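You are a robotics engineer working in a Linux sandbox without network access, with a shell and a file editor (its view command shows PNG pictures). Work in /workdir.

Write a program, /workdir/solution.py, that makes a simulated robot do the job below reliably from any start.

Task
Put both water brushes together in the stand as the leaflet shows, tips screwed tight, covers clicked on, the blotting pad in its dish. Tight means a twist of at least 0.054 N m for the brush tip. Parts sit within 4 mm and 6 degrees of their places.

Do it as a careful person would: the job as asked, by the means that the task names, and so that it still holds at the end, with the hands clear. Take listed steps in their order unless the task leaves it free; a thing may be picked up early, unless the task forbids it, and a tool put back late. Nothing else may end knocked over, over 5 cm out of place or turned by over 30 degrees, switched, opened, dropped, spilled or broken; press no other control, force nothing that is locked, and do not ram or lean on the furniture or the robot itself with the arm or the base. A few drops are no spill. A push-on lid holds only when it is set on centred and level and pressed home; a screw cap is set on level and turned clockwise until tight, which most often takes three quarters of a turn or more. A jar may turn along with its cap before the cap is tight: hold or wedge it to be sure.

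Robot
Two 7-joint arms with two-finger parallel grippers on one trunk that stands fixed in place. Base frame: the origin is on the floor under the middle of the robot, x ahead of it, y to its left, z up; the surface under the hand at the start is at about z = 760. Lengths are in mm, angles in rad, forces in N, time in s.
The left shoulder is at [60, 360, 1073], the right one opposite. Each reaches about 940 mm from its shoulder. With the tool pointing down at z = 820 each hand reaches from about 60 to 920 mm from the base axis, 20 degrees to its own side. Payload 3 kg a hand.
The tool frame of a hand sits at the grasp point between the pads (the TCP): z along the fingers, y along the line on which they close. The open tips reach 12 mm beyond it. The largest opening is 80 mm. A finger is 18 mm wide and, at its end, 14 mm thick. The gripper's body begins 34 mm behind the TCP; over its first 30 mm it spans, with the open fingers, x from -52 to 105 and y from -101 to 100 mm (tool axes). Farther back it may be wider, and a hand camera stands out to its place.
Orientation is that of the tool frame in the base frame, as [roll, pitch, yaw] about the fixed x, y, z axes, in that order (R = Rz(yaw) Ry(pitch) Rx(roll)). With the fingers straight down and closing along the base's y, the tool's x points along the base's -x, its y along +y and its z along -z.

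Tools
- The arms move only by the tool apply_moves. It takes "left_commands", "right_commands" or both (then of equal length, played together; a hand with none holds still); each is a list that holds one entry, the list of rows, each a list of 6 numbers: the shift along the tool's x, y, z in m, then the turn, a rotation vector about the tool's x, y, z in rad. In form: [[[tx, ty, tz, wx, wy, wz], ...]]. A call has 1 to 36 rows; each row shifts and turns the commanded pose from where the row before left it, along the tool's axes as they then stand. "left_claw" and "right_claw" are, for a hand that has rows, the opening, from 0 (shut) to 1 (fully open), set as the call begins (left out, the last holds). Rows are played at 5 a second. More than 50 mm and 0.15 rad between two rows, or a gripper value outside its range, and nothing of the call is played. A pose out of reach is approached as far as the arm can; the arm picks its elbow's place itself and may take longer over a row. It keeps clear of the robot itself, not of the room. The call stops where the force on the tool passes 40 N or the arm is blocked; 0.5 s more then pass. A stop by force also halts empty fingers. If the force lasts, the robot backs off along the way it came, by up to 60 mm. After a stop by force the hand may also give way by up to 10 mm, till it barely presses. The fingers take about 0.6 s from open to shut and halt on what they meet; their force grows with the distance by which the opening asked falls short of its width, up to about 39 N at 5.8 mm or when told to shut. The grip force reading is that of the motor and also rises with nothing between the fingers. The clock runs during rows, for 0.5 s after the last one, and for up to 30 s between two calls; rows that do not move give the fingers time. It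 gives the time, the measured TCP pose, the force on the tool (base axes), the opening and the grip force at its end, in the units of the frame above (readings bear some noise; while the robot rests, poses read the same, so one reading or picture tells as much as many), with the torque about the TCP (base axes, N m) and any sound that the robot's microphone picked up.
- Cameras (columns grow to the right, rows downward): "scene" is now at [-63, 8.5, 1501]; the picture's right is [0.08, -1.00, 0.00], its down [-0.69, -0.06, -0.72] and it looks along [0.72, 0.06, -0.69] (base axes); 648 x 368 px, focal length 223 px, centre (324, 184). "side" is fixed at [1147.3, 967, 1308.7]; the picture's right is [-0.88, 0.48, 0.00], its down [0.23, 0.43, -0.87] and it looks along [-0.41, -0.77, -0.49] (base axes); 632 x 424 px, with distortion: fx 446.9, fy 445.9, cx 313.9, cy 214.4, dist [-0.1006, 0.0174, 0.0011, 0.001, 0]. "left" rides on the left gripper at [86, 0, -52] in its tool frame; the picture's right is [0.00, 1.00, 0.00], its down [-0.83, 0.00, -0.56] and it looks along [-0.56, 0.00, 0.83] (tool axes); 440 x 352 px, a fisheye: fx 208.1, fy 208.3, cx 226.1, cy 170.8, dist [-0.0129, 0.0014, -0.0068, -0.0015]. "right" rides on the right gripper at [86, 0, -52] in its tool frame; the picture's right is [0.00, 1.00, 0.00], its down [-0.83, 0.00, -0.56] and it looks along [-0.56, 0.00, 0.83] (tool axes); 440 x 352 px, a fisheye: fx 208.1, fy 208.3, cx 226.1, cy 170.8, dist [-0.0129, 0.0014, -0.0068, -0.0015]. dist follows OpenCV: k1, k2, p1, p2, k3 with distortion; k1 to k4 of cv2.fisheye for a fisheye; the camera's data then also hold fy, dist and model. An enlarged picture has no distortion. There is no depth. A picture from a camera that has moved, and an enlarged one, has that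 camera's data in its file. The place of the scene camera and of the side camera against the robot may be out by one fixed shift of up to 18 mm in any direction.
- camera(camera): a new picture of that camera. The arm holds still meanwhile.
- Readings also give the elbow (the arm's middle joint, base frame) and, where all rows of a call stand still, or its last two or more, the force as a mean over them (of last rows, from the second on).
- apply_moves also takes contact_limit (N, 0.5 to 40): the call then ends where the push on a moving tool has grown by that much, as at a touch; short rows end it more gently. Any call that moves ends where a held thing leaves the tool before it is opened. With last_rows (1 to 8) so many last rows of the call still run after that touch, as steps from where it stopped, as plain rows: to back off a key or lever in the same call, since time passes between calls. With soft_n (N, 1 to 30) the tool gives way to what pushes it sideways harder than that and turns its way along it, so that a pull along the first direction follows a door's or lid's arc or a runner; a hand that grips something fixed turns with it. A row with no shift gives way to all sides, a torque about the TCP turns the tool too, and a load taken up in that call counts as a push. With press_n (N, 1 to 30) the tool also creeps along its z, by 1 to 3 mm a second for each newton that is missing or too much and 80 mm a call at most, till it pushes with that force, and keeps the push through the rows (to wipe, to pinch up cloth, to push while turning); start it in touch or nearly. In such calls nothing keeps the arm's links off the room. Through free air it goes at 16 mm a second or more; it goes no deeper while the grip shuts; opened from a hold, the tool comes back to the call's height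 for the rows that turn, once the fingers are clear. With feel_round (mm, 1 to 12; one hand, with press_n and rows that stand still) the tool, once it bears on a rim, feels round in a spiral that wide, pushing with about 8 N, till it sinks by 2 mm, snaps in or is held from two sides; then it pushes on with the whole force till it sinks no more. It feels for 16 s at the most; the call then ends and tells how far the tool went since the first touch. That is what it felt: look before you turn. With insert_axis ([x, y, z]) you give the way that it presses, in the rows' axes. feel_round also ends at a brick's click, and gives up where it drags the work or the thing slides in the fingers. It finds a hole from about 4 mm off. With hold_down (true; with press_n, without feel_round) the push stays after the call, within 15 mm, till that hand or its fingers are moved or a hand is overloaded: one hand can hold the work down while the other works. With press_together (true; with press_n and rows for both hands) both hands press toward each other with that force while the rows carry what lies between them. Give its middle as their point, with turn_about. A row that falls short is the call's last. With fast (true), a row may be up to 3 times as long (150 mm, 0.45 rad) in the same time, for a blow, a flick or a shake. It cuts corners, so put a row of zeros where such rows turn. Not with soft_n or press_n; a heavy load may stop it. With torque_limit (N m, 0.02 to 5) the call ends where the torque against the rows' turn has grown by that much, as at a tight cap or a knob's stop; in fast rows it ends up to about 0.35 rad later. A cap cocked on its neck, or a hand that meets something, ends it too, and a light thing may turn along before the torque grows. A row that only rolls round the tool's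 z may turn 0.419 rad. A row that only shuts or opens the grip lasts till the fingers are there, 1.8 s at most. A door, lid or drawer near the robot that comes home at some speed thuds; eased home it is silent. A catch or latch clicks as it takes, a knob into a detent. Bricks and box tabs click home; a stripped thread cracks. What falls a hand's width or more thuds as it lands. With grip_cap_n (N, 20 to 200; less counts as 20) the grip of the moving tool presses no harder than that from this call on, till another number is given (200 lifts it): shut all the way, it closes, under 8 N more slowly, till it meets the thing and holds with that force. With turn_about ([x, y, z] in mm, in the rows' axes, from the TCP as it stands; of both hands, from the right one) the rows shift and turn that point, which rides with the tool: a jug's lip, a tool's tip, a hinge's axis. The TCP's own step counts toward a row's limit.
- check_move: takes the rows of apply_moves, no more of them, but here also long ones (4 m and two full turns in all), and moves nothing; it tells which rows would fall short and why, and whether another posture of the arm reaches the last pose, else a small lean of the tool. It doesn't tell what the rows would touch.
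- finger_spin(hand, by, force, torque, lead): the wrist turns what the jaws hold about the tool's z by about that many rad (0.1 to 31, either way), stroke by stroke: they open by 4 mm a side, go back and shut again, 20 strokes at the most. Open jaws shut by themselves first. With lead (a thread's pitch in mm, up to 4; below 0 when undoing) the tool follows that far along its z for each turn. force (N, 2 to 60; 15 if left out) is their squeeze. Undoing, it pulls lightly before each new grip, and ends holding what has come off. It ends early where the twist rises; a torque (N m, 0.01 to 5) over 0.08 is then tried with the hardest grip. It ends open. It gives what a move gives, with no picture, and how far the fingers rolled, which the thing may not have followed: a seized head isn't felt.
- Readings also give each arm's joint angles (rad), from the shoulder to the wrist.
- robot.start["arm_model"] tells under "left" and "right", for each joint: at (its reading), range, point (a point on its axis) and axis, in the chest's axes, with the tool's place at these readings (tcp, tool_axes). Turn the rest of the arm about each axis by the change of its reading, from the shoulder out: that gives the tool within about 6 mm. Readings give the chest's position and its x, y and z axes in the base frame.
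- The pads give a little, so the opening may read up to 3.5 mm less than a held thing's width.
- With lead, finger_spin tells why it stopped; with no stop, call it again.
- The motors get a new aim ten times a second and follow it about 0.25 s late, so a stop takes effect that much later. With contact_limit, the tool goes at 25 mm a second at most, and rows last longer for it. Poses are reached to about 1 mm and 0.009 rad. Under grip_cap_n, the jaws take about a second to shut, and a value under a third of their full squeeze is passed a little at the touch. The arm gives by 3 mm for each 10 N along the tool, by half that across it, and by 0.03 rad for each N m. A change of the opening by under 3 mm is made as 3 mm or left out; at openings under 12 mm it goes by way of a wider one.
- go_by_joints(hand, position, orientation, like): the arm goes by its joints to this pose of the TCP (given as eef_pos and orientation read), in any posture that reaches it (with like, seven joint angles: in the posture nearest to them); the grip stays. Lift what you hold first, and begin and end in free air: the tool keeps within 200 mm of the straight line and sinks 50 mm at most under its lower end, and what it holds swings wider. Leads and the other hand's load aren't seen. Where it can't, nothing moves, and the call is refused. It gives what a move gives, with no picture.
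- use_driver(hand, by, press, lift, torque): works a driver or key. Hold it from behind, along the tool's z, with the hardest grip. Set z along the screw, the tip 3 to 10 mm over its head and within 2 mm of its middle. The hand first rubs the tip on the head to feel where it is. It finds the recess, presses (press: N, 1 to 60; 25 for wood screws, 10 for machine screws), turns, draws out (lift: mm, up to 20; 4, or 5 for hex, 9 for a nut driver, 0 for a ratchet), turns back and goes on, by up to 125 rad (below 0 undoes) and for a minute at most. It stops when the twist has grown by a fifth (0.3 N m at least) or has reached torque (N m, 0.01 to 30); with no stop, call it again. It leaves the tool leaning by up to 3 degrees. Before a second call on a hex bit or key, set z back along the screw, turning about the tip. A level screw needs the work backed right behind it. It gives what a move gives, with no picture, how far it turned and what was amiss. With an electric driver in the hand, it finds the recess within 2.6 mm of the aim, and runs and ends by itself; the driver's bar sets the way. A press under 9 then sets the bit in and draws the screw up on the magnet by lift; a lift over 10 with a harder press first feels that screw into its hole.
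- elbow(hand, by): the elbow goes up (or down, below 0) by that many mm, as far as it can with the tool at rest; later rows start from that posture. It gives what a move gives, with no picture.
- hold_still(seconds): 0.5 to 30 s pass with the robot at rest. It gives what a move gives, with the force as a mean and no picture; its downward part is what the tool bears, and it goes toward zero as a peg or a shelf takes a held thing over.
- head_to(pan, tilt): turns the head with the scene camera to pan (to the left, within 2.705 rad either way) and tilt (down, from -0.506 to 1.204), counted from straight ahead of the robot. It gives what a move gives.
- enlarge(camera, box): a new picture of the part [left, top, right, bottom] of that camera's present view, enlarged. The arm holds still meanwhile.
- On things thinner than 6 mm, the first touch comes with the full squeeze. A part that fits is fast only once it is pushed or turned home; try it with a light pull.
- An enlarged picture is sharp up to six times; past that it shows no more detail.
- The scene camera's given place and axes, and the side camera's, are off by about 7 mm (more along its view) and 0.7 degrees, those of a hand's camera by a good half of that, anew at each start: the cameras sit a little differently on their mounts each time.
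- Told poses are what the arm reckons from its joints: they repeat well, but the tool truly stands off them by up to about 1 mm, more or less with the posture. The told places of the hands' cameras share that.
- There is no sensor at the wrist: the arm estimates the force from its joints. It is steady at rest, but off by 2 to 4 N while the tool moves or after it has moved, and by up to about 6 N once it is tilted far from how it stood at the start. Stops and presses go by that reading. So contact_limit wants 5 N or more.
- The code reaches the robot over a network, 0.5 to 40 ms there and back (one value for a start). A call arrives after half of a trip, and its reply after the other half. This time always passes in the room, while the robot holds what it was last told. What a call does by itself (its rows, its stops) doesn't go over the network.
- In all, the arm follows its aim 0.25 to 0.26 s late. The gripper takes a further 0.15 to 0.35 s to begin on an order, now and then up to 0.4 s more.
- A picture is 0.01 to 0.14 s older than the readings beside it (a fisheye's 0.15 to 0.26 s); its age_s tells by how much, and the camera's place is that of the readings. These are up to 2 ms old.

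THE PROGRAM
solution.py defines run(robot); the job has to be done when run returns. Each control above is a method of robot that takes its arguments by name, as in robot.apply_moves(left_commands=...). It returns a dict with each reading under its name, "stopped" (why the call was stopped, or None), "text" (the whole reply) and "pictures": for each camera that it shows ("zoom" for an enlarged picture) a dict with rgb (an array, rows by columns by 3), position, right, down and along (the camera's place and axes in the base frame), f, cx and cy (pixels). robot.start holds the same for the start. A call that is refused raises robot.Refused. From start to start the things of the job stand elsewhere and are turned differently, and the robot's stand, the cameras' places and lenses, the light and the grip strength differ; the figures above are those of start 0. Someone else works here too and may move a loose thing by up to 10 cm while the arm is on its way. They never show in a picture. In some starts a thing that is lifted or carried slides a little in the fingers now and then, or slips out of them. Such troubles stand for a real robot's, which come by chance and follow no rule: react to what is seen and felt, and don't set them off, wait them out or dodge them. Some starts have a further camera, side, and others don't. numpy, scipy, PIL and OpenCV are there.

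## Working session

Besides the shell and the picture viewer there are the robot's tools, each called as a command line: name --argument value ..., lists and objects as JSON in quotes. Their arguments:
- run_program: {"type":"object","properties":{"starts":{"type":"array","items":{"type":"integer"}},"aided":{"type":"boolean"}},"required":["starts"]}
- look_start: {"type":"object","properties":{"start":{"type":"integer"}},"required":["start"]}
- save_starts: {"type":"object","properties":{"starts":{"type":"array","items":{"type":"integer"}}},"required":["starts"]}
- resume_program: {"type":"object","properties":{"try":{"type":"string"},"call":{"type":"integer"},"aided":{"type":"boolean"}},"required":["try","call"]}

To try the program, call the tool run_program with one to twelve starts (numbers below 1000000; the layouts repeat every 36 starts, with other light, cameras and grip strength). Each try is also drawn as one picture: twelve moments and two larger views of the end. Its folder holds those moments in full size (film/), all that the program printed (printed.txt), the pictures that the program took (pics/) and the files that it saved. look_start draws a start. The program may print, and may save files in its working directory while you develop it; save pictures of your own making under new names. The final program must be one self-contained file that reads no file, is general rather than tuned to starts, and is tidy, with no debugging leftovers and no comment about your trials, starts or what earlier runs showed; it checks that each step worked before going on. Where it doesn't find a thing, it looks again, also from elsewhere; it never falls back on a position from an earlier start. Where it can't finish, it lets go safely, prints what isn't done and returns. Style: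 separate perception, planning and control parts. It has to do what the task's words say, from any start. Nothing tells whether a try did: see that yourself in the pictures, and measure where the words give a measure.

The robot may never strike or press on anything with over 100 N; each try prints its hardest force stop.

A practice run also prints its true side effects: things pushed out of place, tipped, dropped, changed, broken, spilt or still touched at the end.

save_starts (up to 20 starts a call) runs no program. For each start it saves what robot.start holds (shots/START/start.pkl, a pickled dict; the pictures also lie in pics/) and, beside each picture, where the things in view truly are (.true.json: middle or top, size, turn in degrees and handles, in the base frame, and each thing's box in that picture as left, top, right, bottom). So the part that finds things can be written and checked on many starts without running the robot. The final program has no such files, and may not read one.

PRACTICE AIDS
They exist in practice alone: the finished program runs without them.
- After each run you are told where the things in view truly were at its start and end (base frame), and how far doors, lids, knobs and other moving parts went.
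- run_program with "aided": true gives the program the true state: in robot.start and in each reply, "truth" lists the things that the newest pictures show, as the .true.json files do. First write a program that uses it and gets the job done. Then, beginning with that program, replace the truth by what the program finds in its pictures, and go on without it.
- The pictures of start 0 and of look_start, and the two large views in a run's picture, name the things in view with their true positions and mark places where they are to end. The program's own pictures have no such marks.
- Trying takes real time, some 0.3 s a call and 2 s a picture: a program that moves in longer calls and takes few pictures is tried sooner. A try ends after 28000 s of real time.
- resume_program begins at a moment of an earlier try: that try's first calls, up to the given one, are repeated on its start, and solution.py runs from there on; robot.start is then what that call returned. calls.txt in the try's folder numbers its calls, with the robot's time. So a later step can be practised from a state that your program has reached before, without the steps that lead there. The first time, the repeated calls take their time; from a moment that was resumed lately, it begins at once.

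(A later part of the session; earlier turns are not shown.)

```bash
             for spot in spot_part(view, part, surface, (-75, -75), (75, 75), others, boxes)[:1] if spot[0] > 0.4]
    if not spots:
        return None
    hub = crossing([view.eye for view, _, _ in spots], [transform(frame, shape.hub) for _, _, frame in spots])
    heading = heading_of(max(spots, key=lambda spot: spot[1])[2][:3, 0 if shape is PAD else 2])
    spread = (2.5, 2.5, 2.5, 0.12, 0.12, 0 if shape.round else 0.08)
    trials = []
    for flip in (0,) if shape is PAD else (0, math.pi):
        guess = lying(shape, np.zeros(3), heading + flip)
        fit = fit_part(views, part, shifted(guess, hub - transform(guess, shape.hub)), spread, others, boxes, shape.hub)
        trials.append((fit.support + fit.cover + (bore_darkness(views, fit.frame) if shape is COVER else 0), fit))
    fit = max(trials, key=lambda trial: trial[0])[1]
    return fit.frame if fit.cover > 0.72 and fit.support > 0.3 else None


def fit_leaflet''')
open('dev/src/c_perception.py','w').write(s)

s=open('dev/src/d_planning.py').read()
s=s.replace('''    JOINT_MARGIN = 0.08
''','''    JOINT_MARGIN = 0.08
    LEAST_ELBOW_BEND = 0.6
''').replace('''        joints = np.clip(np.atleast_2d(seeds), low, high)
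''','''        low[3] = self.LEAST_ELBOW_BEND
        joints = np.clip(np.atleast_2d(seeds), low, high)
''').replace('''    def __init__(self, chain, side):
        self.chain = chain
        outward = 1 if side == 'left' else -1
''','''    def __init__(self, chain):
        self.chain = chain
''').replace("        self.outward = outward\n","")
s=s.replace('''    def swing_is_clear''','''    def entry(self, stations, boxes, current):
        """The postures at the first of some poses from which straight moves lead through the rest."""
        return [(cost + self.chain.strain(last[None])[0], joints)
                for cost, joints in self.postures(stations[0], boxes, current)[:3]
                if (last := self.follow(joints, stations[1:], boxes)) is not None]

    def swing_is_clear''')
s+='''@dataclass
class Grasp:
    """A way to take a part: its pose in the tool frame, and the openings before and on it."""
    offset: np.ndarray
    opening: float
    width: float
    cost: float
    for_seating: bool = True


def upright_frame(part):
    """A rod's pose, turned about its axis so that x points up; for a barrel, as nearly as its sides allow."""
    frame = part.frame
    if part.shape.round:
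        return pose(frame[:3, 3], axes(frame[:3, 2], Z))
    return max((frame @ pose(rotation=turn(Z * k * math.pi / 2)) for k in range(4)), key=lambda turned: turned[2, 0])


def rod_grasps(part, for_seating):
    """Grasps across a lying rod, each as a list of the same grasp from deep to shallow.

    For seating, the camera is on the side of the rod's top and the hand leans that way, so that it
    points a little down when the rod stands. Any other grasp will do to shift the rod.
    """
    frame = upright_frame(part)
    stations = {'barrel': (50, 44, 56), 'tip': (10, 8, 13), 'cover': (26, 31, 21, 36)}[part.kind]
    narrow = part.kind == 'barrel' and abs(frame[:3, 0] @ part.frame[:3, 0]) < 0.5
    width = {'barrel': 13 if narrow else 17, 'tip': 16, 'cover': 15}[part.kind]
    if for_seating:
        choices = itertools.product((14, 7, 21, 0, 28, -7), (0, -8, 8), (0,), (0,))
    else:
        choices = itertools.product((10, 0, -12, 22, -24, 34, -36), (0, -8, 8), (0, -18, 18, -36, 36), (0, 180))
    for (lean, roll, skew, flip), station, room in itertools.product(choices, stations, (5.0, 2.5)):
        if not for_seating and skew and station != stations[0]:
            continue
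        rotation = turn(X * skew * DEG) @ turn(Z * roll * DEG) @ turn(Y * -lean * DEG) @ axes(-X, Z) @ turn(Z * flip * DEG)
        opening = width / math.cos(skew * DEG) + 18 * abs(math.tan(skew * DEG)) + 2 * room
        cost = abs(lean - 12) / 12 + abs(roll) / 8 + abs(skew) / 12 + abs(station - stations[0]) / 8 + (5 - room) / 2.5
        depths = (2, 4, 5.5, 7, 8.3, 9.5)
        tools = [frame @ pose(Z * station - rotation[:, 2] * depth, rotation) for depth in depths]
        yield [Grasp(inverse(tool) @ part.frame, opening, width, cost + max(0, depth - 5.5) ** 2 / 5, for_seating)
               for tool, depth in zip(tools, depths)]


def end_grasps(part):
    """Grasps of a lying cover by its two ends, to shift it."""
    frame = upright_frame(part)
    for lean, flip, aside in itertools.product((0, -15, 15, -30, 30, -42, 42), (-90, 90), (0, -4, 4)):
        rotation = turn(Z * lean * DEG) @ axes(-X, Z) @ turn(Z * flip * DEG)
        tools = [frame @ pose(part.shape.middle + Y * aside - rotation[:, 2] * depth, rotation) for depth in (4, 6, 8)]
        yield [Grasp(inverse(tool) @ part.frame, part.shape.length + 8, part.shape.length,
                     3 + abs(lean) / 15 + abs(aside) / 4 + k, False) for k, tool in enumerate(tools)]


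def pad_grasps(for_seating):
    """Grasps of the pad by two sides that leave the fingers above the dish's rim."""
    for symmetry, lean, room in itertools.product(symmetries(PAD), (0, -12, 12, -25, 25, -45, 45), (7.0, 3.0)):
        rotation = turn(Y * lean * DEG) @ axes(-Z, X)
        lowest = FINGER_REACH * math.cos(lean * DEG) + 9 * abs(math.sin(lean * DEG))
        place = Z * (12.5 + lowest) - X * rotation[0, 2] * 6
        yield [Grasp(inverse(symmetry @ pose(place, rotation)), 40 + 2 * room, 40, abs(lean) / 12 + (7 - room) / 3, for_seating)]


def clear_grasps(part, boxes, for_seating):
    """The grasps of a part in which the hand touches nothing else, best first."""
    if part.shape is PAD:
        families = pad_grasps(for_seating)
    else:
        families = rod_grasps(part, for_seating)
        if part.shape is COVER and not for_seating:
            families = itertools.chain(families, end_grasps(part))
    near = [box for box in boxes if box.distance(part.hub) < 180]
    found = []
    for family in families:
        for grasp in family:
            tool = part.frame @ inverse(grasp.offset)
            gap = min(Planner.gap(transform(tool, finger_points(opening)), near) for opening in (grasp.opening, grasp.width))
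            if gap > 0.7 and tool[2, 2] < -0.6:
                hand_gap = Planner.gap(transform(tool, HAND_POINTS), near)
                if hand_gap > Planner.HAND_MARGIN:
                    grasp.cost += max(0, 1.5 - gap) + max(0, 10 - hand_gap) / 4
                    found.append(grasp)
                    break
    return sorted(found, key=lambda grasp: grasp.cost)


# How far above its seat a part first meets something.
ENTRY = {'pad': 10.0, 'barrel': SEAT_DEPTH, 'tip': 4.5, 'cover': 40.0}


def seating_stations(tool, kind):
    """Tool poses for two looks from above the seat, and for the seat itself."""
    back = unit(tool[:3, 0 if kind == 'pad' else 2] * (-1, -1, 0))
    return [shifted(tool, Z * (ENTRY[kind] + 38) + 28 * back), shifted(tool, Z * (ENTRY[kind] + 26)), tool]


def seatings(planner, part, offset, width, stand, boxes, current):
    """The ways to bring a held part into its seat, best first: cost, symmetry and first posture."""
    options = []
    for symmetry in symmetries(part.shape):
        tool = seat_of(part, stand) @ symmetry @ inverse(offset)
        astray = 0 if part.shape is PAD else angle_between(tool[:3, 2] * (1, 1, 0), stand[:3, 0])
        if astray < 100 * DEG and tool[2, 2] < 0.2:
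            gap = planner.hand_gap(tool, width + 10, boxes)
            if gap > 0.5:
                options.append((3 * astray + max(0, 4 - gap) / 3, symmetry, tool))
    found = []
    for cost, symmetry, tool in sorted(options, key=lambda option: option[0])[:4]:
        found += [(cost + effort, symmetry, joints)
                  for effort, joints in planner.entry(seating_stations(tool, part.kind), boxes, current)]
    return sorted(found, key=lambda option: option[0])


def resting_places(part, board, boxes):
    """Free poses on the board before the stand in which to lay a part, best first."""
    places = []
    for x, y, heading in itertools.product((-88, -72, -102), range(-135, 90, 15), range(0, 360, 30)):
        frame = board @ lying(part.shape, np.array([x, y, -STAND_TO_BOARD]), heading * DEG)
        vertices = transform(frame, part.shape.vertices()[::4])
        gap = Planner.gap(vertices, [box for box in boxes if box.frame[2, 3] > board[2, 3] - STAND_TO_BOARD])
        if gap > 8 and transform(inverse(board), vertices)[:, 0].min() > -124:
            away = abs(math.remainder(heading * DEG - math.pi, 2 * math.pi))
            places.append((1.5 * away + max(0, 30 - gap) / 6 + abs(frame[1, 3]) / 80 + abs(x + 88) / 30, frame))
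    return [frame for _, frame in sorted(places, key=lambda place: place[0])]


'''
open('dev/src/d_planning.py','w').write(s)
s=open('dev/src/e_control.py').read()
s=s.replace("chest), side)","chest))")
open('dev/src/e_control.py','w').write(s)
E
cat > dev/src/f_task.py <<'E'
# ======================================================================================
# The job
# ======================================================================================

# The camera's bearing, its lean from upright and the hand's heading in degrees, and the distance.
CALIBRATION_VIEWS = ((0, 20, 0, 330), (0, 45, 0, 150), (60, 25, 80, 190), (0, 8, 170, 160), (-60, 25, -80, 260))


def slanting(bearing, lean):
    """The direction of a look from a bearing that leans from straight down."""
    return -level(bearing) * math.sin(lean) - Z * math.cos(lean)


@dataclass
class Hold:
    """A part in a hand, with its pose in the tool frame."""
    arm: Arm
    part: Part
    offset: np.ndarray
    width: float

    def points(self):
        return transform(self.offset, self.part.shape.vertices()[::3])

    def lost(self):
        return self.arm.opening < self.width - 5.5


class Bench:
    """What is known of the bench, and the ways to look at it and to move over it."""

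    def __init__(self, robot):
        self.link = Link(robot)
        self.arms = [Arm(self.link, side) for side in ('left', 'right')]
        self.stand = self.board = self.leaflet = self.hold = None
        self.head_shift, self.head_balance = np.zeros(3), None
        self.parts = [Part(PAD, 'magenta'), *(Part(BARREL, colour) for colour in HOLES),
                      *(Part(TIPS[colour], colour) for colour in HOLES), *(Part(COVER, colour) for colour in HOLES)]

    def part(self, colour, kind):
        return next(part for part in self.parts if (part.colour, part.kind) == (colour, kind))

    def others(self, *without):
        """The parts that are known to lie or stand somewhere."""
        held = self.hold.part if self.hold else None
        return [part for part in self.parts if part.frame is not None and part is not held and part not in without]

    def screens(self, *without):
        """The things that may hide a part."""
        boxes = stand_boxes(self.stand) + leaflet_boxes(self.leaflet)
        return boxes + [box for part in self.others(*without) for box in part.shape.boxes(part.frame)]

    def boxes(self, *without):
        """Everything that the arms have to keep clear of."""
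        if self.leaflet is None:
            return [Box.spanning(np.eye(4), (400, -900, 0), (1400, 900, TABLE_HEIGHT + 200))]
        return bench_boxes(self.board) + self.screens(*without)

    def arms_near(self, point):
        return sorted(self.arms, key=lambda arm: np.linalg.norm(arm.planner.chain.shoulder - point))

    # Moving

    def travel(self, arm, postures, goal=None):
        """Swings an arm to the first of some postures to which there is a clear way."""
        load = self.hold.points() if self.hold and self.hold.arm is arm else None
        boxes = self.boxes()
        for joints in postures:
            route = arm.planner.route(arm.joints, joints, arm.opening, load, boxes)
            if route is not None:
                if joints is not arm.planner.rest:
                    self.rest(self.arms[1 - self.arms.index(arm)])
                for stop in route[:-1]:
                    arm.swing(stop)
                arm.swing(joints, goal)
                return
        raise Trouble(f'the {arm.side} arm has no clear way')

    def rest(self, arm):
        if np.abs(arm.joints - arm.planner.rest).max() > 0.3:
            self.travel(arm, [arm.planner.rest])

    def aim_camera(self, arm, target, direction, distances, heading=None, without=()):
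        """Brings a hand's camera to where it sees a target along a direction; tells whether it could.

        With a heading, the camera's side of the hand points as nearly that way as it can.
        """
        boxes, screens = self.boxes(), self.screens(*without)
        for distance in distances:
            if any(box.hides(target - direction * distance, target[None] + Z)[0] for box in screens):
                continue
            options = []
            for goal in viewing_poses(arm.mount, target, direction, distance):
                if goal[2, 2] < -0.45 and arm.planner.hand_gap(goal, FULL_OPENING, boxes) > 18:
                    astray = 0 if heading is None else 4 * angle_between(goal[:3, 0] * (1, 1, 0), level(heading))
                    options += [(cost + astray, joints, goal)
                                for cost, joints in arm.planner.postures(goal, boxes, arm.joints)[:1]]
            for _, joints, goal in sorted(options, key=lambda option: option[0])[:3]:
                if arm.planner.route(arm.joints, joints, arm.opening, None, boxes) is not None:
                    self.travel(arm, [joints], goal)
                    return True
        return False

    # Looking

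    def head_view(self, target, width):
        """An enlarged picture from the head, this many mm wide at the target."""
        for arm in self.arms:
            self.rest(arm)
        lens = self.link.robot.start['pictures']['scene']
        offset = target - lens['position']
        self.link.call('head_to', pan=heading_of(offset), tilt=math.atan2(-offset[2], np.linalg.norm(offset[:2])))
        self.link.call('hold_still', seconds=0.5)
        size = np.array(lens['rgb'].shape[1::-1])
        half = np.minimum(size / size[0] * lens['f'] * width / 2 / np.linalg.norm(offset), size / 2)
        box = [int(value) for value in (*(size / 2 - half), *(size / 2 + half))]
        view = View(self.link.call('enlarge', camera='scene', box=box)['pictures']['zoom'], balance=self.head_balance)
        view.frame = shifted(view.frame, self.head_shift)
        return view

    def get_bearings(self):
        """Finds the stand and the leaflet with the head, then measures the stand with each hand."""
        for x, y in ((700, 0), (700, 250), (700, -250), (500, 0)):
            around = pose((x, y, TABLE_HEIGHT + STAND_TO_TABLE))
            view = self.head_view(around[:3, 3], 800)
            score, seen = spot_stand(view, around, 260)
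            if score > 0.65:
                break
        else:
            raise Trouble('the stand was not found')
        self.stand = self.board = seen
        self.head_balance = white_balance([view], seen)
        self.leaflet = fit_leaflet(self.head_view(transform(seen, (-40, 260, 40)), 750), seen)
        for arm in self.arms:
            self.calibrate(arm)
        self.head_shift = self.stand[:3, 3] - seen[:3, 3]
        self.leaflet = shifted(self.leaflet, self.head_shift)

    def calibrate(self, arm):
        """Looks at the stand from several sides, to learn where it is and how the hand's camera sits."""
        home = heading_of(arm.planner.chain.shoulder - self.stand[:3, 3])
        for further in (0, 40):
            views, guess = [], self.stand
            for side, lean, heading, distance in CALIBRATION_VIEWS:
                if self.aim_camera(arm, transform(guess, (0, -20, 0)), slanting(home + side * DEG, lean * DEG),
                                   distance + further + np.array([0, 40]), home + heading * DEG):
                    margin = 8 if views else 30
                    views.append(arm.look(transform(guess, corners((-36 - margin, -100 - margin, -5),
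                                                                   (36 + margin, 50 + margin, 0)))))
                    score, seen = spot_stand(views[0], self.stand, 40)
                    guess = seen if score > 0.6 else guess
            fit = calibrate(views, guess)
            if fit.support > 0.6:
                self.stand = self.board = fit.frame
                arm.correction, arm.balance = arm.correction @ fit.correction, white_balance(views, fit.frame)
                return
        raise Trouble(f'the {arm.side} camera did not find the stand')

    def note(self, view, parts, low, high):
        """Takes down where a wide view shows loose parts, if that is not where they were."""
        surface = self.board @ pose(-Z * STAND_TO_BOARD)
        known = [part for part in self.others(*parts) if part.seated or part.sure]
        found = spot_parts(view, parts, surface, low, high, known, stand_boxes(self.stand) + leaflet_boxes(self.leaflet))
        for part, frame in found.items():
            hub = transform(frame, part.shape.hub)
            if part.frame is None or np.linalg.norm(np.cross(part.hub - hub, unit(hub - view.eye))) > 9:
                part.frame, part.sure = frame, False

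    def survey(self):
        """Looks over the bench with the head."""
        view = self.head_view(transform(self.board, (-10, -30, -STAND_TO_BOARD)), 800)
        self.note(view, [part for part in self.parts if not part.seated], (-200, -410), (220, 340))

    def search(self, part):
        """Looks for a part from above with the hands, first near the stand and then further out."""
        for x, y in ((20, -20), (20, 130), (20, -190), (-100, 60), (-100, -140), (160, 60), (160, -140),
                     (0, -380), (170, 260), (170, -360), (300, 0), (0, -560)):
            target = transform(self.board, (x, y, 0))
            for arm in self.arms_near(target):
                home = heading_of(arm.planner.chain.shoulder - target)
                if any(self.aim_camera(arm, target, slanting(home, lean * DEG), (260, 330), home) for lean in (5, 25, 45)):
                    view = arm.look(target + corners((-120, -120, -35), (120, 120, -35)))
                    loose = [other for other in self.parts if other.colour == part.colour and not other.seated]
                    self.note(view, [other for other in loose if other is part or not other.sure],
                              (x - 170, y - 170), (x + 170, y + 170))
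                    break
            if part.frame is not None and self.inspect(part):
                return
        raise Trouble(f'the {part.name} was not found')

    def inspect(self, part):
        """Measures a loose part from two sides; forgets its place if it is not there."""
        axis = heading_of(part.frame[:3, 0 if part.shape is PAD else 2])
        views = []
        for arm in self.arms_near(part.hub):
            home = heading_of(arm.planner.chain.shoulder - part.hub)
            slants = [slanting(axis + bearing * DEG, lean * DEG) for lean in (32, 16)
                      for bearing in (40, -40, 140, -140, 0, 180)] + [slanting(home, lean * DEG) for lean in (5, 25, 45)]
            while slants and len(views) < 2:
                taken = [unit(part.hub - view.eye) for view in views]
                slants = [slant for slant in slants if all(angle_between(slant, other) > 25 * DEG for other in taken)]
                slants.sort(key=lambda slant: sum(slant @ other for other in taken) if taken
                            else slant @ level(home) + 2 * abs(slant[2] + 0.85))
                if slants and self.aim_camera(arm, part.hub, slants.pop(0), (190, 250, 320), without=[part]):
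                    views.append(arm.look(part.extent(12 if part.sure else 24)))
            if views:
                break
        others = [other for other in self.others(part) if other.sure or np.linalg.norm(other.hub - part.hub) > 15]
        screens = [box for other in others if other.sure for box in other.shape.boxes(other.frame)]
        part.frame = measure_lying(views, part, others, stand_boxes(self.stand) + leaflet_boxes(self.leaflet) + screens)
        part.sure = part.frame is not None
        return part.sure

    def locate(self, part):
        """Finds out exactly where a loose part and its neighbours are now."""
        for _ in range(2):
            self.survey()
            if part.frame is not None and self.inspect(part):
                break
        else:
            self.search(part)
        for other in self.others(part):
            if not other.sure and np.linalg.norm(other.hub - part.hub) < 45 + other.shape.length / 2:
                rough = other.frame
                if not self.inspect(other):
                    other.frame = rough

    def look_in_hand(self, view):
        """Measures how the held part sits in the fingers."""
        hold, tool = self.hold, self.hold.arm.tool
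        part = hold.part
        if part.shape is PAD:
            guess = max((tool @ hold.offset @ symmetry for symmetry in symmetries(PAD)),
                        key=lambda frame: frame[:3, 1] @ tool[:3, 1] - frame[:3, 2] @ tool[:3, 2])
            spread = (3, 0.4, 3, 0.008, 0.1, 0.008)
        else:
            guess = tool @ hold.offset
            if part.shape.round:
                guess = pose(guess[:3, 3], axes(guess[:3, 2], np.cross(tool[:3, 1], guess[:3, 2])))
            spread = np.array([2.5, 0.4, 4, 0.008, 0.1, 0])
            if abs(guess[:3, 1] @ tool[:3, 1]) < 0.5:
                spread = spread[[1, 0, 2, 4, 3, 5]]
        pivot = Z * transform(inverse(guess), tool[:3, 3])[2]
        fit = fit_part([view], part, guess, spread, pivot=pivot)
        if fit.cover < 0.5 or fit.support < 0.3:
            raise Trouble(f'the {part.name} cannot be made out in the fingers')
        return inverse(tool) @ fit.frame


class Job(Bench):
    """The steps of the leaflet."""

    HOVER = 45.0
    ATTEMPTS = 6

    # Taking and shifting

    def choose_grasp(self, part, for_seating, extra=()):
        """The best grasp that an arm can make: the arm, the grasp and postures above it; or None."""
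        boxes = self.boxes(part) + list(extra)
        options = []
        for grasp in clear_grasps(part, boxes, for_seating)[:400]:
            if options and (len(options) > 5 or grasp.cost > min(option[0] for option in options) - 1.5):
                break
            tool = part.frame @ inverse(grasp.offset)
            for arm in self.arms_near(part.hub):
                ways = arm.planner.entry([shifted(tool, Z * self.HOVER), tool], boxes, arm.planner.ready)
                if not ways:
                    continue
                seats = [(0,)]
                if for_seating:
                    seats = seatings(arm.planner, part, grasp.offset, grasp.width, self.stand, boxes, ways[0][1])
                if seats:
                    options.append((grasp.cost + 0.5 * (ways[0][0] + seats[0][0]), arm, grasp, [way[1] for way in ways]))
        return min(options, key=lambda option: option[0])[1:] if options else None

    def take(self, part, arm, grasp, postures):
        """Grips a part where a last look shows it, and lifts it."""
        tool = part.frame @ inverse(grasp.offset)
        arm.grip(grasp.opening, grip_cap_n=200)
        self.travel(arm, postures, shifted(tool, Z * self.HOVER))
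        view = arm.look(part.extent(10))
        frame = part.frame if part.shape is PAD else upright_frame(part)
        spread = (1.5, 1.5, 0.3, 0.01, 0.01, 0.05) if part.shape is PAD else (0.3, 2, 1.5, 0.06, 0.01, 0)
        seen = Part(part.shape, part.colour, frame if part.shape.round else part.frame)
        fit = fit_part([view], seen, seen.frame, spread, self.others(part), self.screens(part), part.shape.hub)
        change = fit.frame @ inverse(seen.frame)
        if fit.cover < 0.6 or np.linalg.norm(transform(change, part.hub) - part.hub) > 4:
            part.sure = False
            raise Trouble(f'the {part.name} is no longer where it was')
        part.frame = change @ part.frame
        tool = shifted(change @ tool, Z * (tool - change @ tool)[2, 3])
        arm.settle(shifted(tool, Z * 22), 0.5)
        part.sure = False
        if arm.touch(tool, step=2.0):
            if arm.tool[2, 3] - tool[2, 3] > 2.5:
                raise Trouble(f'the fingers met something on their way to the {part.name}')
            arm.move(shifted(arm.tool, Z * 1.5))
        arm.grip(grasp.width - 4 if part.shape is PAD else 0)
        self.hold = Hold(arm, part, inverse(arm.tool) @ part.frame, grasp.width)
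        if self.hold.lost() or arm.opening > grasp.width + 2:
            arm.grip(grasp.opening)
            self.hold = None
            raise Trouble(f'the fingers did not close on the {part.name}')
        self.hold.offset = centred(self.hold.offset, part.shape, grasp.width)
        arm.move(shifted(arm.tool, Z * self.HOVER), step=12)

    def lay_down(self):
        """Lays the held part on a free place of the board, where it is easy to take."""
        hold = self.hold
        arm, part, boxes = hold.arm, hold.part, self.boxes()
        for frame in resting_places(part, self.board, boxes)[:150]:
            tools = [frame @ symmetry @ inverse(hold.offset) for symmetry in symmetries(part.shape)]
            tools = [tool for tool in sorted(tools, key=lambda tool: tool[2, 2])[:4 if part.shape is PAD else 1]
                     if arm.planner.hand_gap(shifted(tool, Z * 6), hold.width + 12, boxes) > 1]
            for tool in tools:
                ways = arm.planner.entry([shifted(tool, Z * self.HOVER), tool], boxes, arm.joints)
                if ways:
                    self.travel(arm, [joints for _, joints in ways], shifted(tool, Z * self.HOVER))
                    arm.move(shifted(tool, Z * 12))
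                    arm.touch(shifted(tool, Z * -4), force=6, step=1.0)
                    arm.grip(hold.width + 12)
                    part.frame, self.hold = frame, None
                    arm.move(shifted(arm.tool, Z * self.HOVER), step=12)
                    return
        raise Trouble(f'there is no place to lay the {part.name}')

    def shift(self, part):
        """Brings a located part that lies badly to where it can be taken for seating."""
        choice = self.choose_grasp(part, for_seating=False)
        if choice is None:
            raise Trouble(f'the {part.name} cannot be reached')
        self.take(part, *choice)
        self.lay_down()

    def fetch(self, part):
        for _ in range(3):
            self.locate(part)
            choice = self.choose_grasp(part, for_seating=True)
            if choice is not None:
                self.take(part, *choice)
                return
            self.shift(part)
        raise Trouble(f'the {part.name} cannot be taken the right way round')

    def make_room(self, part):
        """Shifts a part that the upright brushes would later keep the hand from."""
        brushes = [box for colour in HOLES for box in
                   [Box.spanning(self.stand, (-9, HOLES[colour] - 10, 0), (9, HOLES[colour] + 10, 126))]]
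        if part.frame is not None and min(box.distance(part.hub + Z * 50) for box in brushes) > 125:
            return
        self.locate(part)
        if self.choose_grasp(part, True, brushes) is None and self.choose_grasp(part, False) is not None:
            self.shift(part)

    # Seating

    def measure_seat(self, views, part):
        """Where the held part's seat is, as the holding hand sees it."""
        carried = Part(part.shape, part.colour, self.hold.arm.tool @ self.hold.offset)
        if part.kind in ('pad', 'barrel'):
            screens = [box for other in self.others() for box in other.shape.boxes(other.frame)]
            fit = fit_stand(views, self.stand, screens, reaches=(12, 8, 5, 3, 2))
            if fit.support < 0.45:
                raise Trouble('the stand cannot be made out')
            return seat_of(part, fit.frame)
        barrel = self.part(part.colour, 'barrel')
        standing = Part(standing_shape(part.colour, part.kind == 'cover'), part.colour)
        height = TIP_SET_ON if part.kind == 'tip' else COVER_HOME
        fit = fit_part(views, standing, seat_of(barrel, self.stand), (1.2, 1.2, 1.0, 0.006, 0.006, 0.05),
                       boxes=stand_boxes(self.stand), pivot=Z * height)
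        if fit.cover < 0.5 or fit.support < 0.3:
            raise Trouble(f'the {barrel.name} cannot be made out in the stand')
        return pose(transform(fit.frame, Z * height), self.stand[:3, :3])

    def line_up(self, symmetry):
        """Looks at the held part and its seat from two places above it; gives the tool's pose for seating."""
        hold = self.hold
        arm, part = hold.arm, hold.part
        seat, views = seat_of(part, self.stand), []
        reach = 36 if part.kind in ('pad', 'barrel') else 16
        mouth = transform(seat, corners((-reach, -reach, ENTRY[part.kind] - 15), (reach, reach, ENTRY[part.kind] + 2)))
        for station in range(2):
            arm.settle(seating_stations(seat @ symmetry @ inverse(hold.offset), part.kind)[station], 1.5)
            if hold.lost():
                raise Trouble(f'the {part.name} slipped out')
            part.frame = arm.tool @ hold.offset
            view = arm.look(np.vstack([part.extent(3), mouth]))
            hold.offset = nearest_twin(self.look_in_hand(view), hold.offset, part.shape)
            view.screens += part.shape.boxes(arm.tool @ hold.offset)
            views.append(view)
        return self.measure_seat(views, part) @ symmetry @ inverse(hold.offset)

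    def lower(self, tool, aside):
        """Lowers the held part into its seat; tells whether it went down all the way."""
        arm, kind = self.hold.arm, self.hold.part.kind
        tool = shifted(tool, aside)
        arm.settle(shifted(tool, Z * (ENTRY[kind] + 3)), 0.25)
        if not arm.touch(shifted(tool, Z * 5), step=1.5):
            arm.touch(shifted(tool, Z * -3), step=0.8)
        if self.hold.lost():
            raise Trouble(f'the {self.hold.part.name} slipped out')
        return arm.tool[2, 3] - tool[2, 3] < {'pad': 3.5, 'barrel': 4, 'tip': 2.2, 'cover': 4}[kind]

    def seat(self, part):
        """Takes a part and sets it into its seat."""
        if self.hold is None:
            self.fetch(part)
        hold = self.hold
        arm = hold.arm
        ways = seatings(arm.planner, part, hold.offset, hold.width, self.stand, self.boxes(), arm.joints)
        if not ways:
            self.lay_down()
            raise Trouble(f'the {part.name} sat badly in the fingers')
        symmetry = ways[0][1]
        first = seating_stations(seat_of(part, self.stand) @ symmetry @ inverse(hold.offset), part.kind)[0]
        self.travel(arm, [joints for _, twin, joints in ways if twin is symmetry], first)
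        for aside in ((0, 0), (0, 0), (0.9, 0), (-0.9, 0), (0, 0.9), (0, -0.9)):
            tool = self.line_up(symmetry)
            if self.lower(tool, np.array([*aside, 0])):
                break
            arm.move(shifted(arm.tool, Z * (tool[2, 3] + ENTRY[part.kind] + 12 - arm.tool[2, 3])), step=6)
        else:
            self.lay_down()
            raise Trouble(f'the {part.name} would not go into its seat')
        if part.kind == 'cover':
            part.fastened = any(arm.press(force) for force in (16, 24, 31))
        self.let_go(part)

    def let_go(self, part):
        arm = self.hold.arm
        arm.grip(self.hold.width + (7 if part.kind == 'pad' else 11))
        part.frame, part.sure, part.seated, self.hold = seat_of(part, self.stand), True, True, None
        away = Z * 50 if part.kind == 'pad' else -arm.tool[:3, 2] * 45 + Z * 10
        arm.move(shifted(arm.tool, away), step=10)

    # Fastening

    def reach_over(self, place, opening):
        """Brings a hand, fingers down, above a point over the brushes; gives the arm and its pose at the point."""
        boxes, options = self.boxes(), []
        for arm in self.arms_near(place):
            for heading in np.arange(0, 360, 45) * DEG:
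                tool = pose(place, axes(-Z, level(heading)))
                for cost, joints in arm.planner.entry([shifted(tool, Z * 55), tool], boxes, arm.planner.ready)[:1]:
                    options.append((cost + 2 * abs(joints[6] - arm.planner.ready[6]), arm, tool, joints))
        if not options:
            raise Trouble('no hand reaches over the stand')
        _, arm, tool, joints = min(options, key=lambda option: option[0])
        arm.grip(opening, grip_cap_n=200)
        self.travel(arm, [joints], shifted(tool, Z * 55))
        return arm, tool

    def see_seated(self, arm, part, spread):
        """Measures a part on its barrel from where the hand is."""
        view = arm.look(part.extent(10))
        below = [other for other in self.others(part) if other.colour == part.colour]
        screens = self.screens(part, *below)
        return fit_part([view], part, part.frame, spread, below, screens, part.shape.hub)

    def screw(self, tip):
        """Screws a tip tight from above, and turns its barrel back to the middle of its play."""
        grip_height = 26.0
        arm, tool = self.reach_over(transform(tip.frame, Z * grip_height), 28)
        fit = self.see_seated(arm, tip, (1.5, 1.5, 0.7, 0.01, 0.01, 0))
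        if fit.cover < 0.6 or fit.support < 0.3:
            tip.frame, tip.sure, tip.seated = None, False, False
            raise Trouble(f'the {tip.name} is not on its barrel')
        tool = shifted(tool, (transform(fit.frame, Z * 15) - tool[:3, 3]) * (1, 1, 0))
        lowest = shifted(tool, Z * (seat_of(tip, self.stand)[2, 3] - TIP_SET_ON + TIP_HOME + grip_height - tool[2, 3]))
        arm.settle(shifted(tool, Z * 14))
        if arm.touch(tool, step=1.5):
            arm.move(shifted(arm.tool, Z * 2.5))
        rolled, stops = 0.0, 0
        while stops < 2 and rolled < 12 * math.pi:
            room = arm.tool[2, 3] - lowest[2, 3]
            lead = {'lead': 1.5} if room > 0.7 else {}
            step, tight = arm.spin(2 * math.pi, force=15, torque=0.09, **lead)
            rolled += step
            stops = stops + 1 if tight and (stops == 0 or step < 0.3) else int(tight)
            if step < 0.05 and not tight:
                break
        tip.fastened = stops >= 2
        if tip.fastened:
            tip.frame = shifted(seat_of(tip, self.stand), Z * (TIP_HOME - TIP_SET_ON))
            arm.grip(0, grip_cap_n=20)
            arm.move(nudged(arm.tool, [0, 0, 0, 0, 0, -5.5 * DEG]))
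        arm.grip(28)
        arm.move(shifted(arm.tool, Z * 55), step=12)
        if not tip.fastened:
            raise Trouble(f'the {tip.name} did not come tight')

    def push_home(self, cover):
        """Presses a cover down with the shut fingers until it clicks."""
        arm, tool = self.reach_over(transform(cover.frame, Z * (COVER.length + FINGER_REACH)), 0)
        arm.settle(shifted(tool, Z * 15))
        arm.touch(shifted(tool, Z * -4), step=1.0)
        cover.fastened = any(arm.press(force) for force in (22, 30))
        arm.move(shifted(arm.tool, Z * 55), step=12)
        if not cover.fastened:
            raise Trouble(f'the {cover.name} did not click')

    # The order of the work

    def recover(self):
        """Gets a hand that is down among the things clear again."""
        if self.hold and self.hold.lost():
            self.hold.part.frame, self.hold = None, None
        for arm in self.arms:
            if self.leaflet is not None and arm.planner.hand_gap(arm.tool, arm.opening, self.boxes()) < 15:
                arm.aim = arm.tool
                arm.move(shifted(arm.tool, Z * 50), step=10)

    def persist(self, step, *arguments):
        for attempt in range(self.ATTEMPTS):
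            try:
                return step(*arguments)
            except Trouble as trouble:
                print(f'Trying again: {trouble}.')
                if attempt == self.ATTEMPTS - 1:
                    raise
                self.recover()

    def fit(self, part):
        if not part.seated:
            self.seat(part)
        if part.kind == 'tip' and not part.fastened:
            self.screw(part)
        if part.kind == 'cover' and not part.fastened:
            self.push_home(part)

    def work(self):
        self.persist(self.get_bearings)
        self.persist(self.survey)
        pad, *rest = self.parts
        self.persist(self.fit, pad)
        for part in rest:
            if part.kind != 'barrel':
                self.persist(self.make_room, part)
        for part in rest:
            self.persist(self.fit, part)

    def undone(self):
        return [part.name for part in self.parts
                if not part.seated or (part.kind in ('tip', 'cover') and not part.fastened)]

    def finish(self):
        """Lays down what is still held and takes the hands clear."""
        for step in (self.recover, lambda: self.hold and self.lay_down(), *(lambda arm=arm: self.rest(arm) for arm in self.arms)):
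            try:
                step()
            except Trouble as trouble:
                print(f'While clearing up: {trouble}.')


def run(robot):
    job = Job(robot)
    try:
        job.work()
    except Trouble as trouble:
        print(f'Giving up: {trouble}.')
    job.finish()
    print(f'Not done: {", ".join(job.undone())}.' if job.undone() else 'Done.')
E
python3 - <<'E'
s=open('/workdir/dev/src/d_planning.py').read()
s=s.replace('''# How far above its seat''','''def centred(offset, shape, width):
    """A part's pose in the tool frame once the fingers have squared it up between them."""
    axis = offset[:3, 2]
    if shape is PAD or width == shape.length:
        normal = max((sign * column for column in offset[:3, :3].T for sign in (-1, 1)), key=lambda v: v[1])
        pivot, correction = transform(offset, shape.middle), np.cross(normal, Y)
    else:
        pivot = offset[:3, 3] - axis * (axis @ offset[:3, 3])
        correction = np.cross(axis, unit(axis * (1, 0, 1)))
    angle = math.asin(min(1.0, np.linalg.norm(correction)))
    squared = nudged(np.eye(4), [0, -pivot[1], 0, *(correction / np.sinc(angle / math.pi))], pivot)
    return squared @ offset


def nearest_twin(frame, reference, shape):
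    """Of the poses that look the same as a pose, the one nearest to a reference."""
    if shape.round:
        return pose(frame[:3, 3], axes(frame[:3, 2], reference[:3, 0]))
    return min((frame @ symmetry for symmetry in symmetries(shape)), key=lambda twin: difference(twin, reference)[1])


# How far above its seat''')
open('/workdir/dev/src/d_planning.py','w').write(s)
E
cat > dev/debug.py <<'E'
# ---- development hooks ----
import pickle,time,traceback
np.set_printoptions(precision=2,suppress=True,linewidth=200)
LOG=[]; NOW={'n':0,'truth':None,'t':0,'pic':0}
def say(*a): print(f"[{NOW['n']} {NOW['t']:.0f}s]",*a)
_call=Link.call
def call(self,name,**a):
    NOW['n']+=1
    r=_call(self,name,**a); NOW['t']=r.get('time',NOW['t'])
    if r.get('truth'): NOW['truth']=r['truth']
    if r.get('stopped') and 'changed by as mu' not in r['stopped']: say('STOP',name,r['stopped'][:150])
    for l in r['text'].splitlines():
        if l.startswith('heard'): say(l)
    return r
Link.call=call
_vi=View.__init__
def vi(self,picture,*a,**k):
    _vi(self,picture,*a,**k); self.n=NOW['n']
View.__init__=vi
def pack(v): return dict(n=v.n,rgb=np.clip(v.rgb,0,255).astype(np.uint8),frame=v.frame.copy(),focal=v.focal,centre=v.centre,screens=[(b.frame,b.half) for b in v.screens])
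VIEWS={}
def keep(views):
    for v in views: VIEWS[v.n]=pack(v)
    return [v.n for v in views]
def true_near(name,p):
    T=[t for t in NOW['truth'] or [] if name in t['name'] and t['name'].startswith(('brush','blot')) and 'centre' in t]
    if not T: return ''
    t=min(T,key=lambda t:np.linalg.norm(np.array(t['centre'])-p)); return f"true {np.array(t['centre'])-p} yaw {t.get('yaw')} tilt {t.get('tilt')}"
def bx(boxes): return [(b.frame,b.half) for b in boxes]
_fp=fit_part
def fit_part(views,part,guess,spread,others=(),boxes=(),pivot=None):
    f=_fp(views,part,guess,spread,others,boxes,pivot); m=transform(f.frame,part.shape.middle); who=traceback.extract_stack()[-2].name
    LOG.append(dict(what='fit',who=who,views=keep(views),kind=part.kind,pieces=part.shape.pieces,colour=part.colour,guess=guess,spread=spread,pivot=pivot,boxes=bx(boxes),others=[(o.kind,o.colour,o.frame) for o in others],frame=f.frame,support=f.support,cover=f.cover,truth=NOW['truth']))
    d=inverse(guess)@f.frame; pv=part.shape.middle if pivot is None else pivot
    say(' fit',who,part.name,m,f'hd {heading_of(f.frame[:3,2])/DEG:.0f} tilt {math.acos(np.clip(f.frame[2,2],-1,1))/DEG:.1f} sup {f.support:.2f} cov {f.cover:.2f} d',transform(d,pv)-pv,turn_vector(d[:3,:3])/DEG,f'bore {bore_darkness(views,f.frame):.2f}' if part.kind=='cover' and who=='measure_lying' else '',true_near(part.kind,m) if part.kind!='brush' else '')
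    return f
_fs=fit_stand
def fit_stand(views,guess,boxes=(),**k):
    f=_fs(views,guess,boxes,**k)
    LOG.append(dict(what='stand',views=keep(views),guess=guess,boxes=bx(boxes),frame=f.frame,correction=f.correction,support=f.support))
    say(' stand',f.frame[:3,3],f'{heading_of(f.frame[:3,0])/DEG:.2f} sup {f.support:.2f}'); return f
_sp=spot_parts
def spot_parts(view,parts,*a):
    r=_sp(view,parts,*a); LOG.append(dict(what='spot',views=keep([view]),found=[(p.kind,p.colour,f) for p,f in r.items()],wanted=[(p.kind,p.colour) for p in parts],args=a[:3],truth=NOW['truth']))
    say(' spot missing',[p.name for p in parts if p not in r]); return r
def wrap(cls,name,show=lambda s,a,r:''):
    f=getattr(cls,name)
    def g(self,*a,**k):
        t=time.process_time(); r=f(self,*a,**k)
        say(name,*[x.name if isinstance(x,Part) else x.side for x in a if isinstance(x,(Part,Arm))],show(self,a,r),f'cpu {time.process_time()-t:.1f}' if time.process_time()-t>4 else ''); return r
    setattr(cls,name,g)
def gr(s,a,r):
    if r is None: return 'none'
    o=r[1].offset; return f'{r[0].side} seating={r[1].for_seating} off {inverse(o)[:3,3]} toolz {inverse(o)[:3,2]} open {r[1].opening:.0f} cost {r[1].cost:.1f} q {r[2][0]}'
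wrap(Bench,'calibrate',lambda s,a,r:f'{a[0].correction[:3,3]} {turn_vector(a[0].correction[:3,:3])/DEG} {a[0].balance}')
wrap(Job,'choose_grasp',gr)
wrap(Job,'take',lambda s,a,r:f'w {a[1].opening} F {a[1].reading("gripper_force")}')
wrap(Job,'lower',lambda s,a,r:f'{r} left {s.hold.arm.tool[:3,3]-a[0][:3,3]} F {s.hold.arm.reading("wrist_force")} q {s.hold.arm.joints}')
wrap(Job,'lay_down'); wrap(Job,'let_go'); wrap(Bench,'search')
wrap(Job,'reach_over',lambda s,a,r:f'{r[0].side} q {r[0].joints}')
wrap(Arm,'spin',lambda s,a,r:f'{r} {s.tool[:3,3]} F {s.reading("wrist_force")} q7 {s.joints[6]}')
wrap(Arm,'press',lambda s,a,r:f'{a[0]} {r} {s.tool[:3,3]} F {s.reading("wrist_force")}')
_run=run
def run(robot):
    try: _run(robot)
    except Exception: traceback.print_exc(); print(traceback.format_exc())
    finally: pickle.dump((LOG,VIEWS),open('log.pkl','wb'))
E
sh dev/build.sh dev/debug.py; python3 -c "exec(open('solution.py').read())"; wc -l solution.py; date
```

```text
1961 solution.py
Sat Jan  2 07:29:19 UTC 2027
```

run_program --starts '[0]' --aided true

```text
start 0: the program ran to its end; ended at 1091 s after 691 calls; force stops 0; side effects: wb orange tip is still touched; picture: runs/019_start0/film.png
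truly, at the start (base frame, mm): blotting pad middle [789.0, 183.0, 777.0], turned 61.0 degrees; brush barrel middle [740.0, 180.0, 780.0], turned -180.0 degrees; brush barrel middle [740.0, -120.0, 780.0], turned 0.0 degrees; brush tip middle [646.0, -179.0, 771.0], turned -100.0 degrees; brush cover middle [746.0, 266.0, 770.0], turned 135.0 degrees; brush tip middle [794.0, -154.0, 770.0], turned 19.0 degrees; brush cover middle [620.0, -64.0, 773.0], turned 37.0 degrees; brush stand middle [730.0, 27.0, 783.0], turned -90.0 degrees; project board middle [700.0, 30.0, 770.0], turned -90.0 degrees; blank white card middle [867.0, -166.0, 765.0], its own corners [[825.0, -222.0, 765.0], [907.0, -223.0, 765.0], [909.0, -110.0, 765.0], [827.0, -109.0, 765.0]], 100% lying open; sponge middle [880.0, -325.0, 776.0]; water brush middle [864.0, 81.0, 772.0], turned 146.0 degrees; water brush leaflet middle [668.0, 528.0, 893.0], turned -89.0 degrees; terry cloth middle [994.0, -68.0, 772.0], its own corners [[1006.0, 27.0, 768.0], [979.0, -119.0, 768.0], [981.0, -202.0, 772.0], [955.0, 9.0, 781.0]], 52% lying open; ink mixing dish middle [1005.0, -285.0, 773.0], turned -90.0 degrees; brush head middle [920.0, 122.0, 772.0], turned 150.0 degrees
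truly, at the end (base frame, mm): blotting pad middle [731.0, -22.0, 785.0], turned 0.0 degrees; brush barrel middle [731.0, 81.0, 821.0], turned 90.0 degrees; brush barrel middle [565.0, -561.0, 1202.0], turned -71.0 degrees; brush tip middle [731.0, 81.0, 889.0], turned -175.0 degrees; brush cover middle [746.0, 267.0, 770.0], turned 135.0 degrees; brush tip middle [499.0, -587.0, 1190.0], turned -151.0 degrees; brush cover middle [621.0, -64.0, 773.0], turned 39.0 degrees; water brush leaflet middle [668.0, 528.0, 893.0], turned -89.0 degrees
s]  spot missing []
[659 1040s]  fit measure_lying orange tip [ 794.91 -152.9   770.97] hd 15 tilt 104.0 sup 0.80 cov 0.99 d [-0.76 -0.46  1.  ] [-0.05 -4.    0.04]  true [ 0.09 -0.1   0.03] yaw 52.0 tilt 105
[659 1040s]  fit measure_lying orange tip [ 766.08 -160.17  773.  ] hd -167 tilt 88.2 sup 0.32 cov 0.89 d [-1.83  0.46  3.65] [-1.9  11.8   0.08]  true [28.92  7.17 -2.  ] yaw 52.0 tilt 105
[659 1040s] choose_grasp orange tip right seating=True off [ 5.46 -0.    9.33] toolz [-0.99  0.    0.12] open 26 cost 1.6 q [ 0.3   1.02 -0.04  1.09  0.04  1.15 -3.14] 
[663 1046s]  fit take orange tip [ 795.14 -153.13  771.32] hd 15 tilt 103.9 sup 0.77 cov 0.99 d [0.36 0.24 0.07] [-0.15  0.08 -0.  ]  true [-0.14  0.13 -0.32] yaw 52.0 tilt 105
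[667 1054s] take orange tip right w 15.2 F 39.3 
[672 1062s]  fit look_in_hand orange tip [697.86  30.51 939.27] hd 81 tilt 0.5 sup 0.72 cov 0.94 d [4.31 0.08 3.44] [0.65 0.05 0.04]  true [ 4.14  0.49 -4.27] yaw 166.0 tilt 1
[675 1065s]  fit look_in_hand orange tip [730.81  29.59 923.21] hd -178 tilt 3.4 sup 0.78 cov 0.95 d [-1.98 -0.06 -0.11] [-0.13  3.53  0.01]  true [ 4.19  0.41 -3.21] yaw 166.0 tilt 1
[675 1065s]  fit measure_seat orange barrel [730.51  29.79 822.3 ] hd 18 tilt 0.1 sup 0.99 cov 0.92 d [ 0.25 -0.19  0.85] [-0.03  0.08 -0.38]  true [ 0.49  0.21 -1.3 ] yaw 92.0 tilt 0
[681 1073s] lower False left [0.01 0.23 3.09] F [1.1 3.9 2.4] q [ 0.63  0.87  0.04  1.67 -2.43  1.18 -0.4 ] 
[685 1077s]  fit look_in_hand orange tip [698.99  29.68 933.16] hd -3 tilt 10.5 sup 0.60 cov 0.94 d [ 7.4   0.05 -1.18] [ -0.37 -10.18  -0.03]  true [ 4.01  0.32 -2.16] yaw 166.0 tilt 4
[688 1080s]  fit look_in_hand orange tip [729.23  29.7  922.74] hd 0 tilt 7.4 sup 0.65 cov 0.89 d [ 3.16 -0.1   0.09] [-0.05 -7.2  -0.01]  true [ 4.77  0.3  -1.74] yaw 166.0 tilt 15
[688 1080s]  fit measure_seat orange barrel [728.75  30.56 820.58] hd 69 tilt 0.0 sup 0.00 cov 0.37 d [-1.57  0.58 -0.87] [-0.03  0.01  0.15]  true [24.25 -0.56 31.42] yaw 91.0 tilt 15
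Trying again: the orange barrel cannot be made out in the stand.
Trying again: there is no place to lay the orange tip.
Trying again: there is no place to lay the orange tip.
Trying again: there is no place to lay the orange tip.
Trying again: there is no place to lay the orange tip.
Trying again: there is no place to lay the orange tip.
Giving up: there is no place to lay the orange tip.
While clearing up: there is no place to lay the orange tip.
Not done: orange tip, blue cover, orange cover.
```

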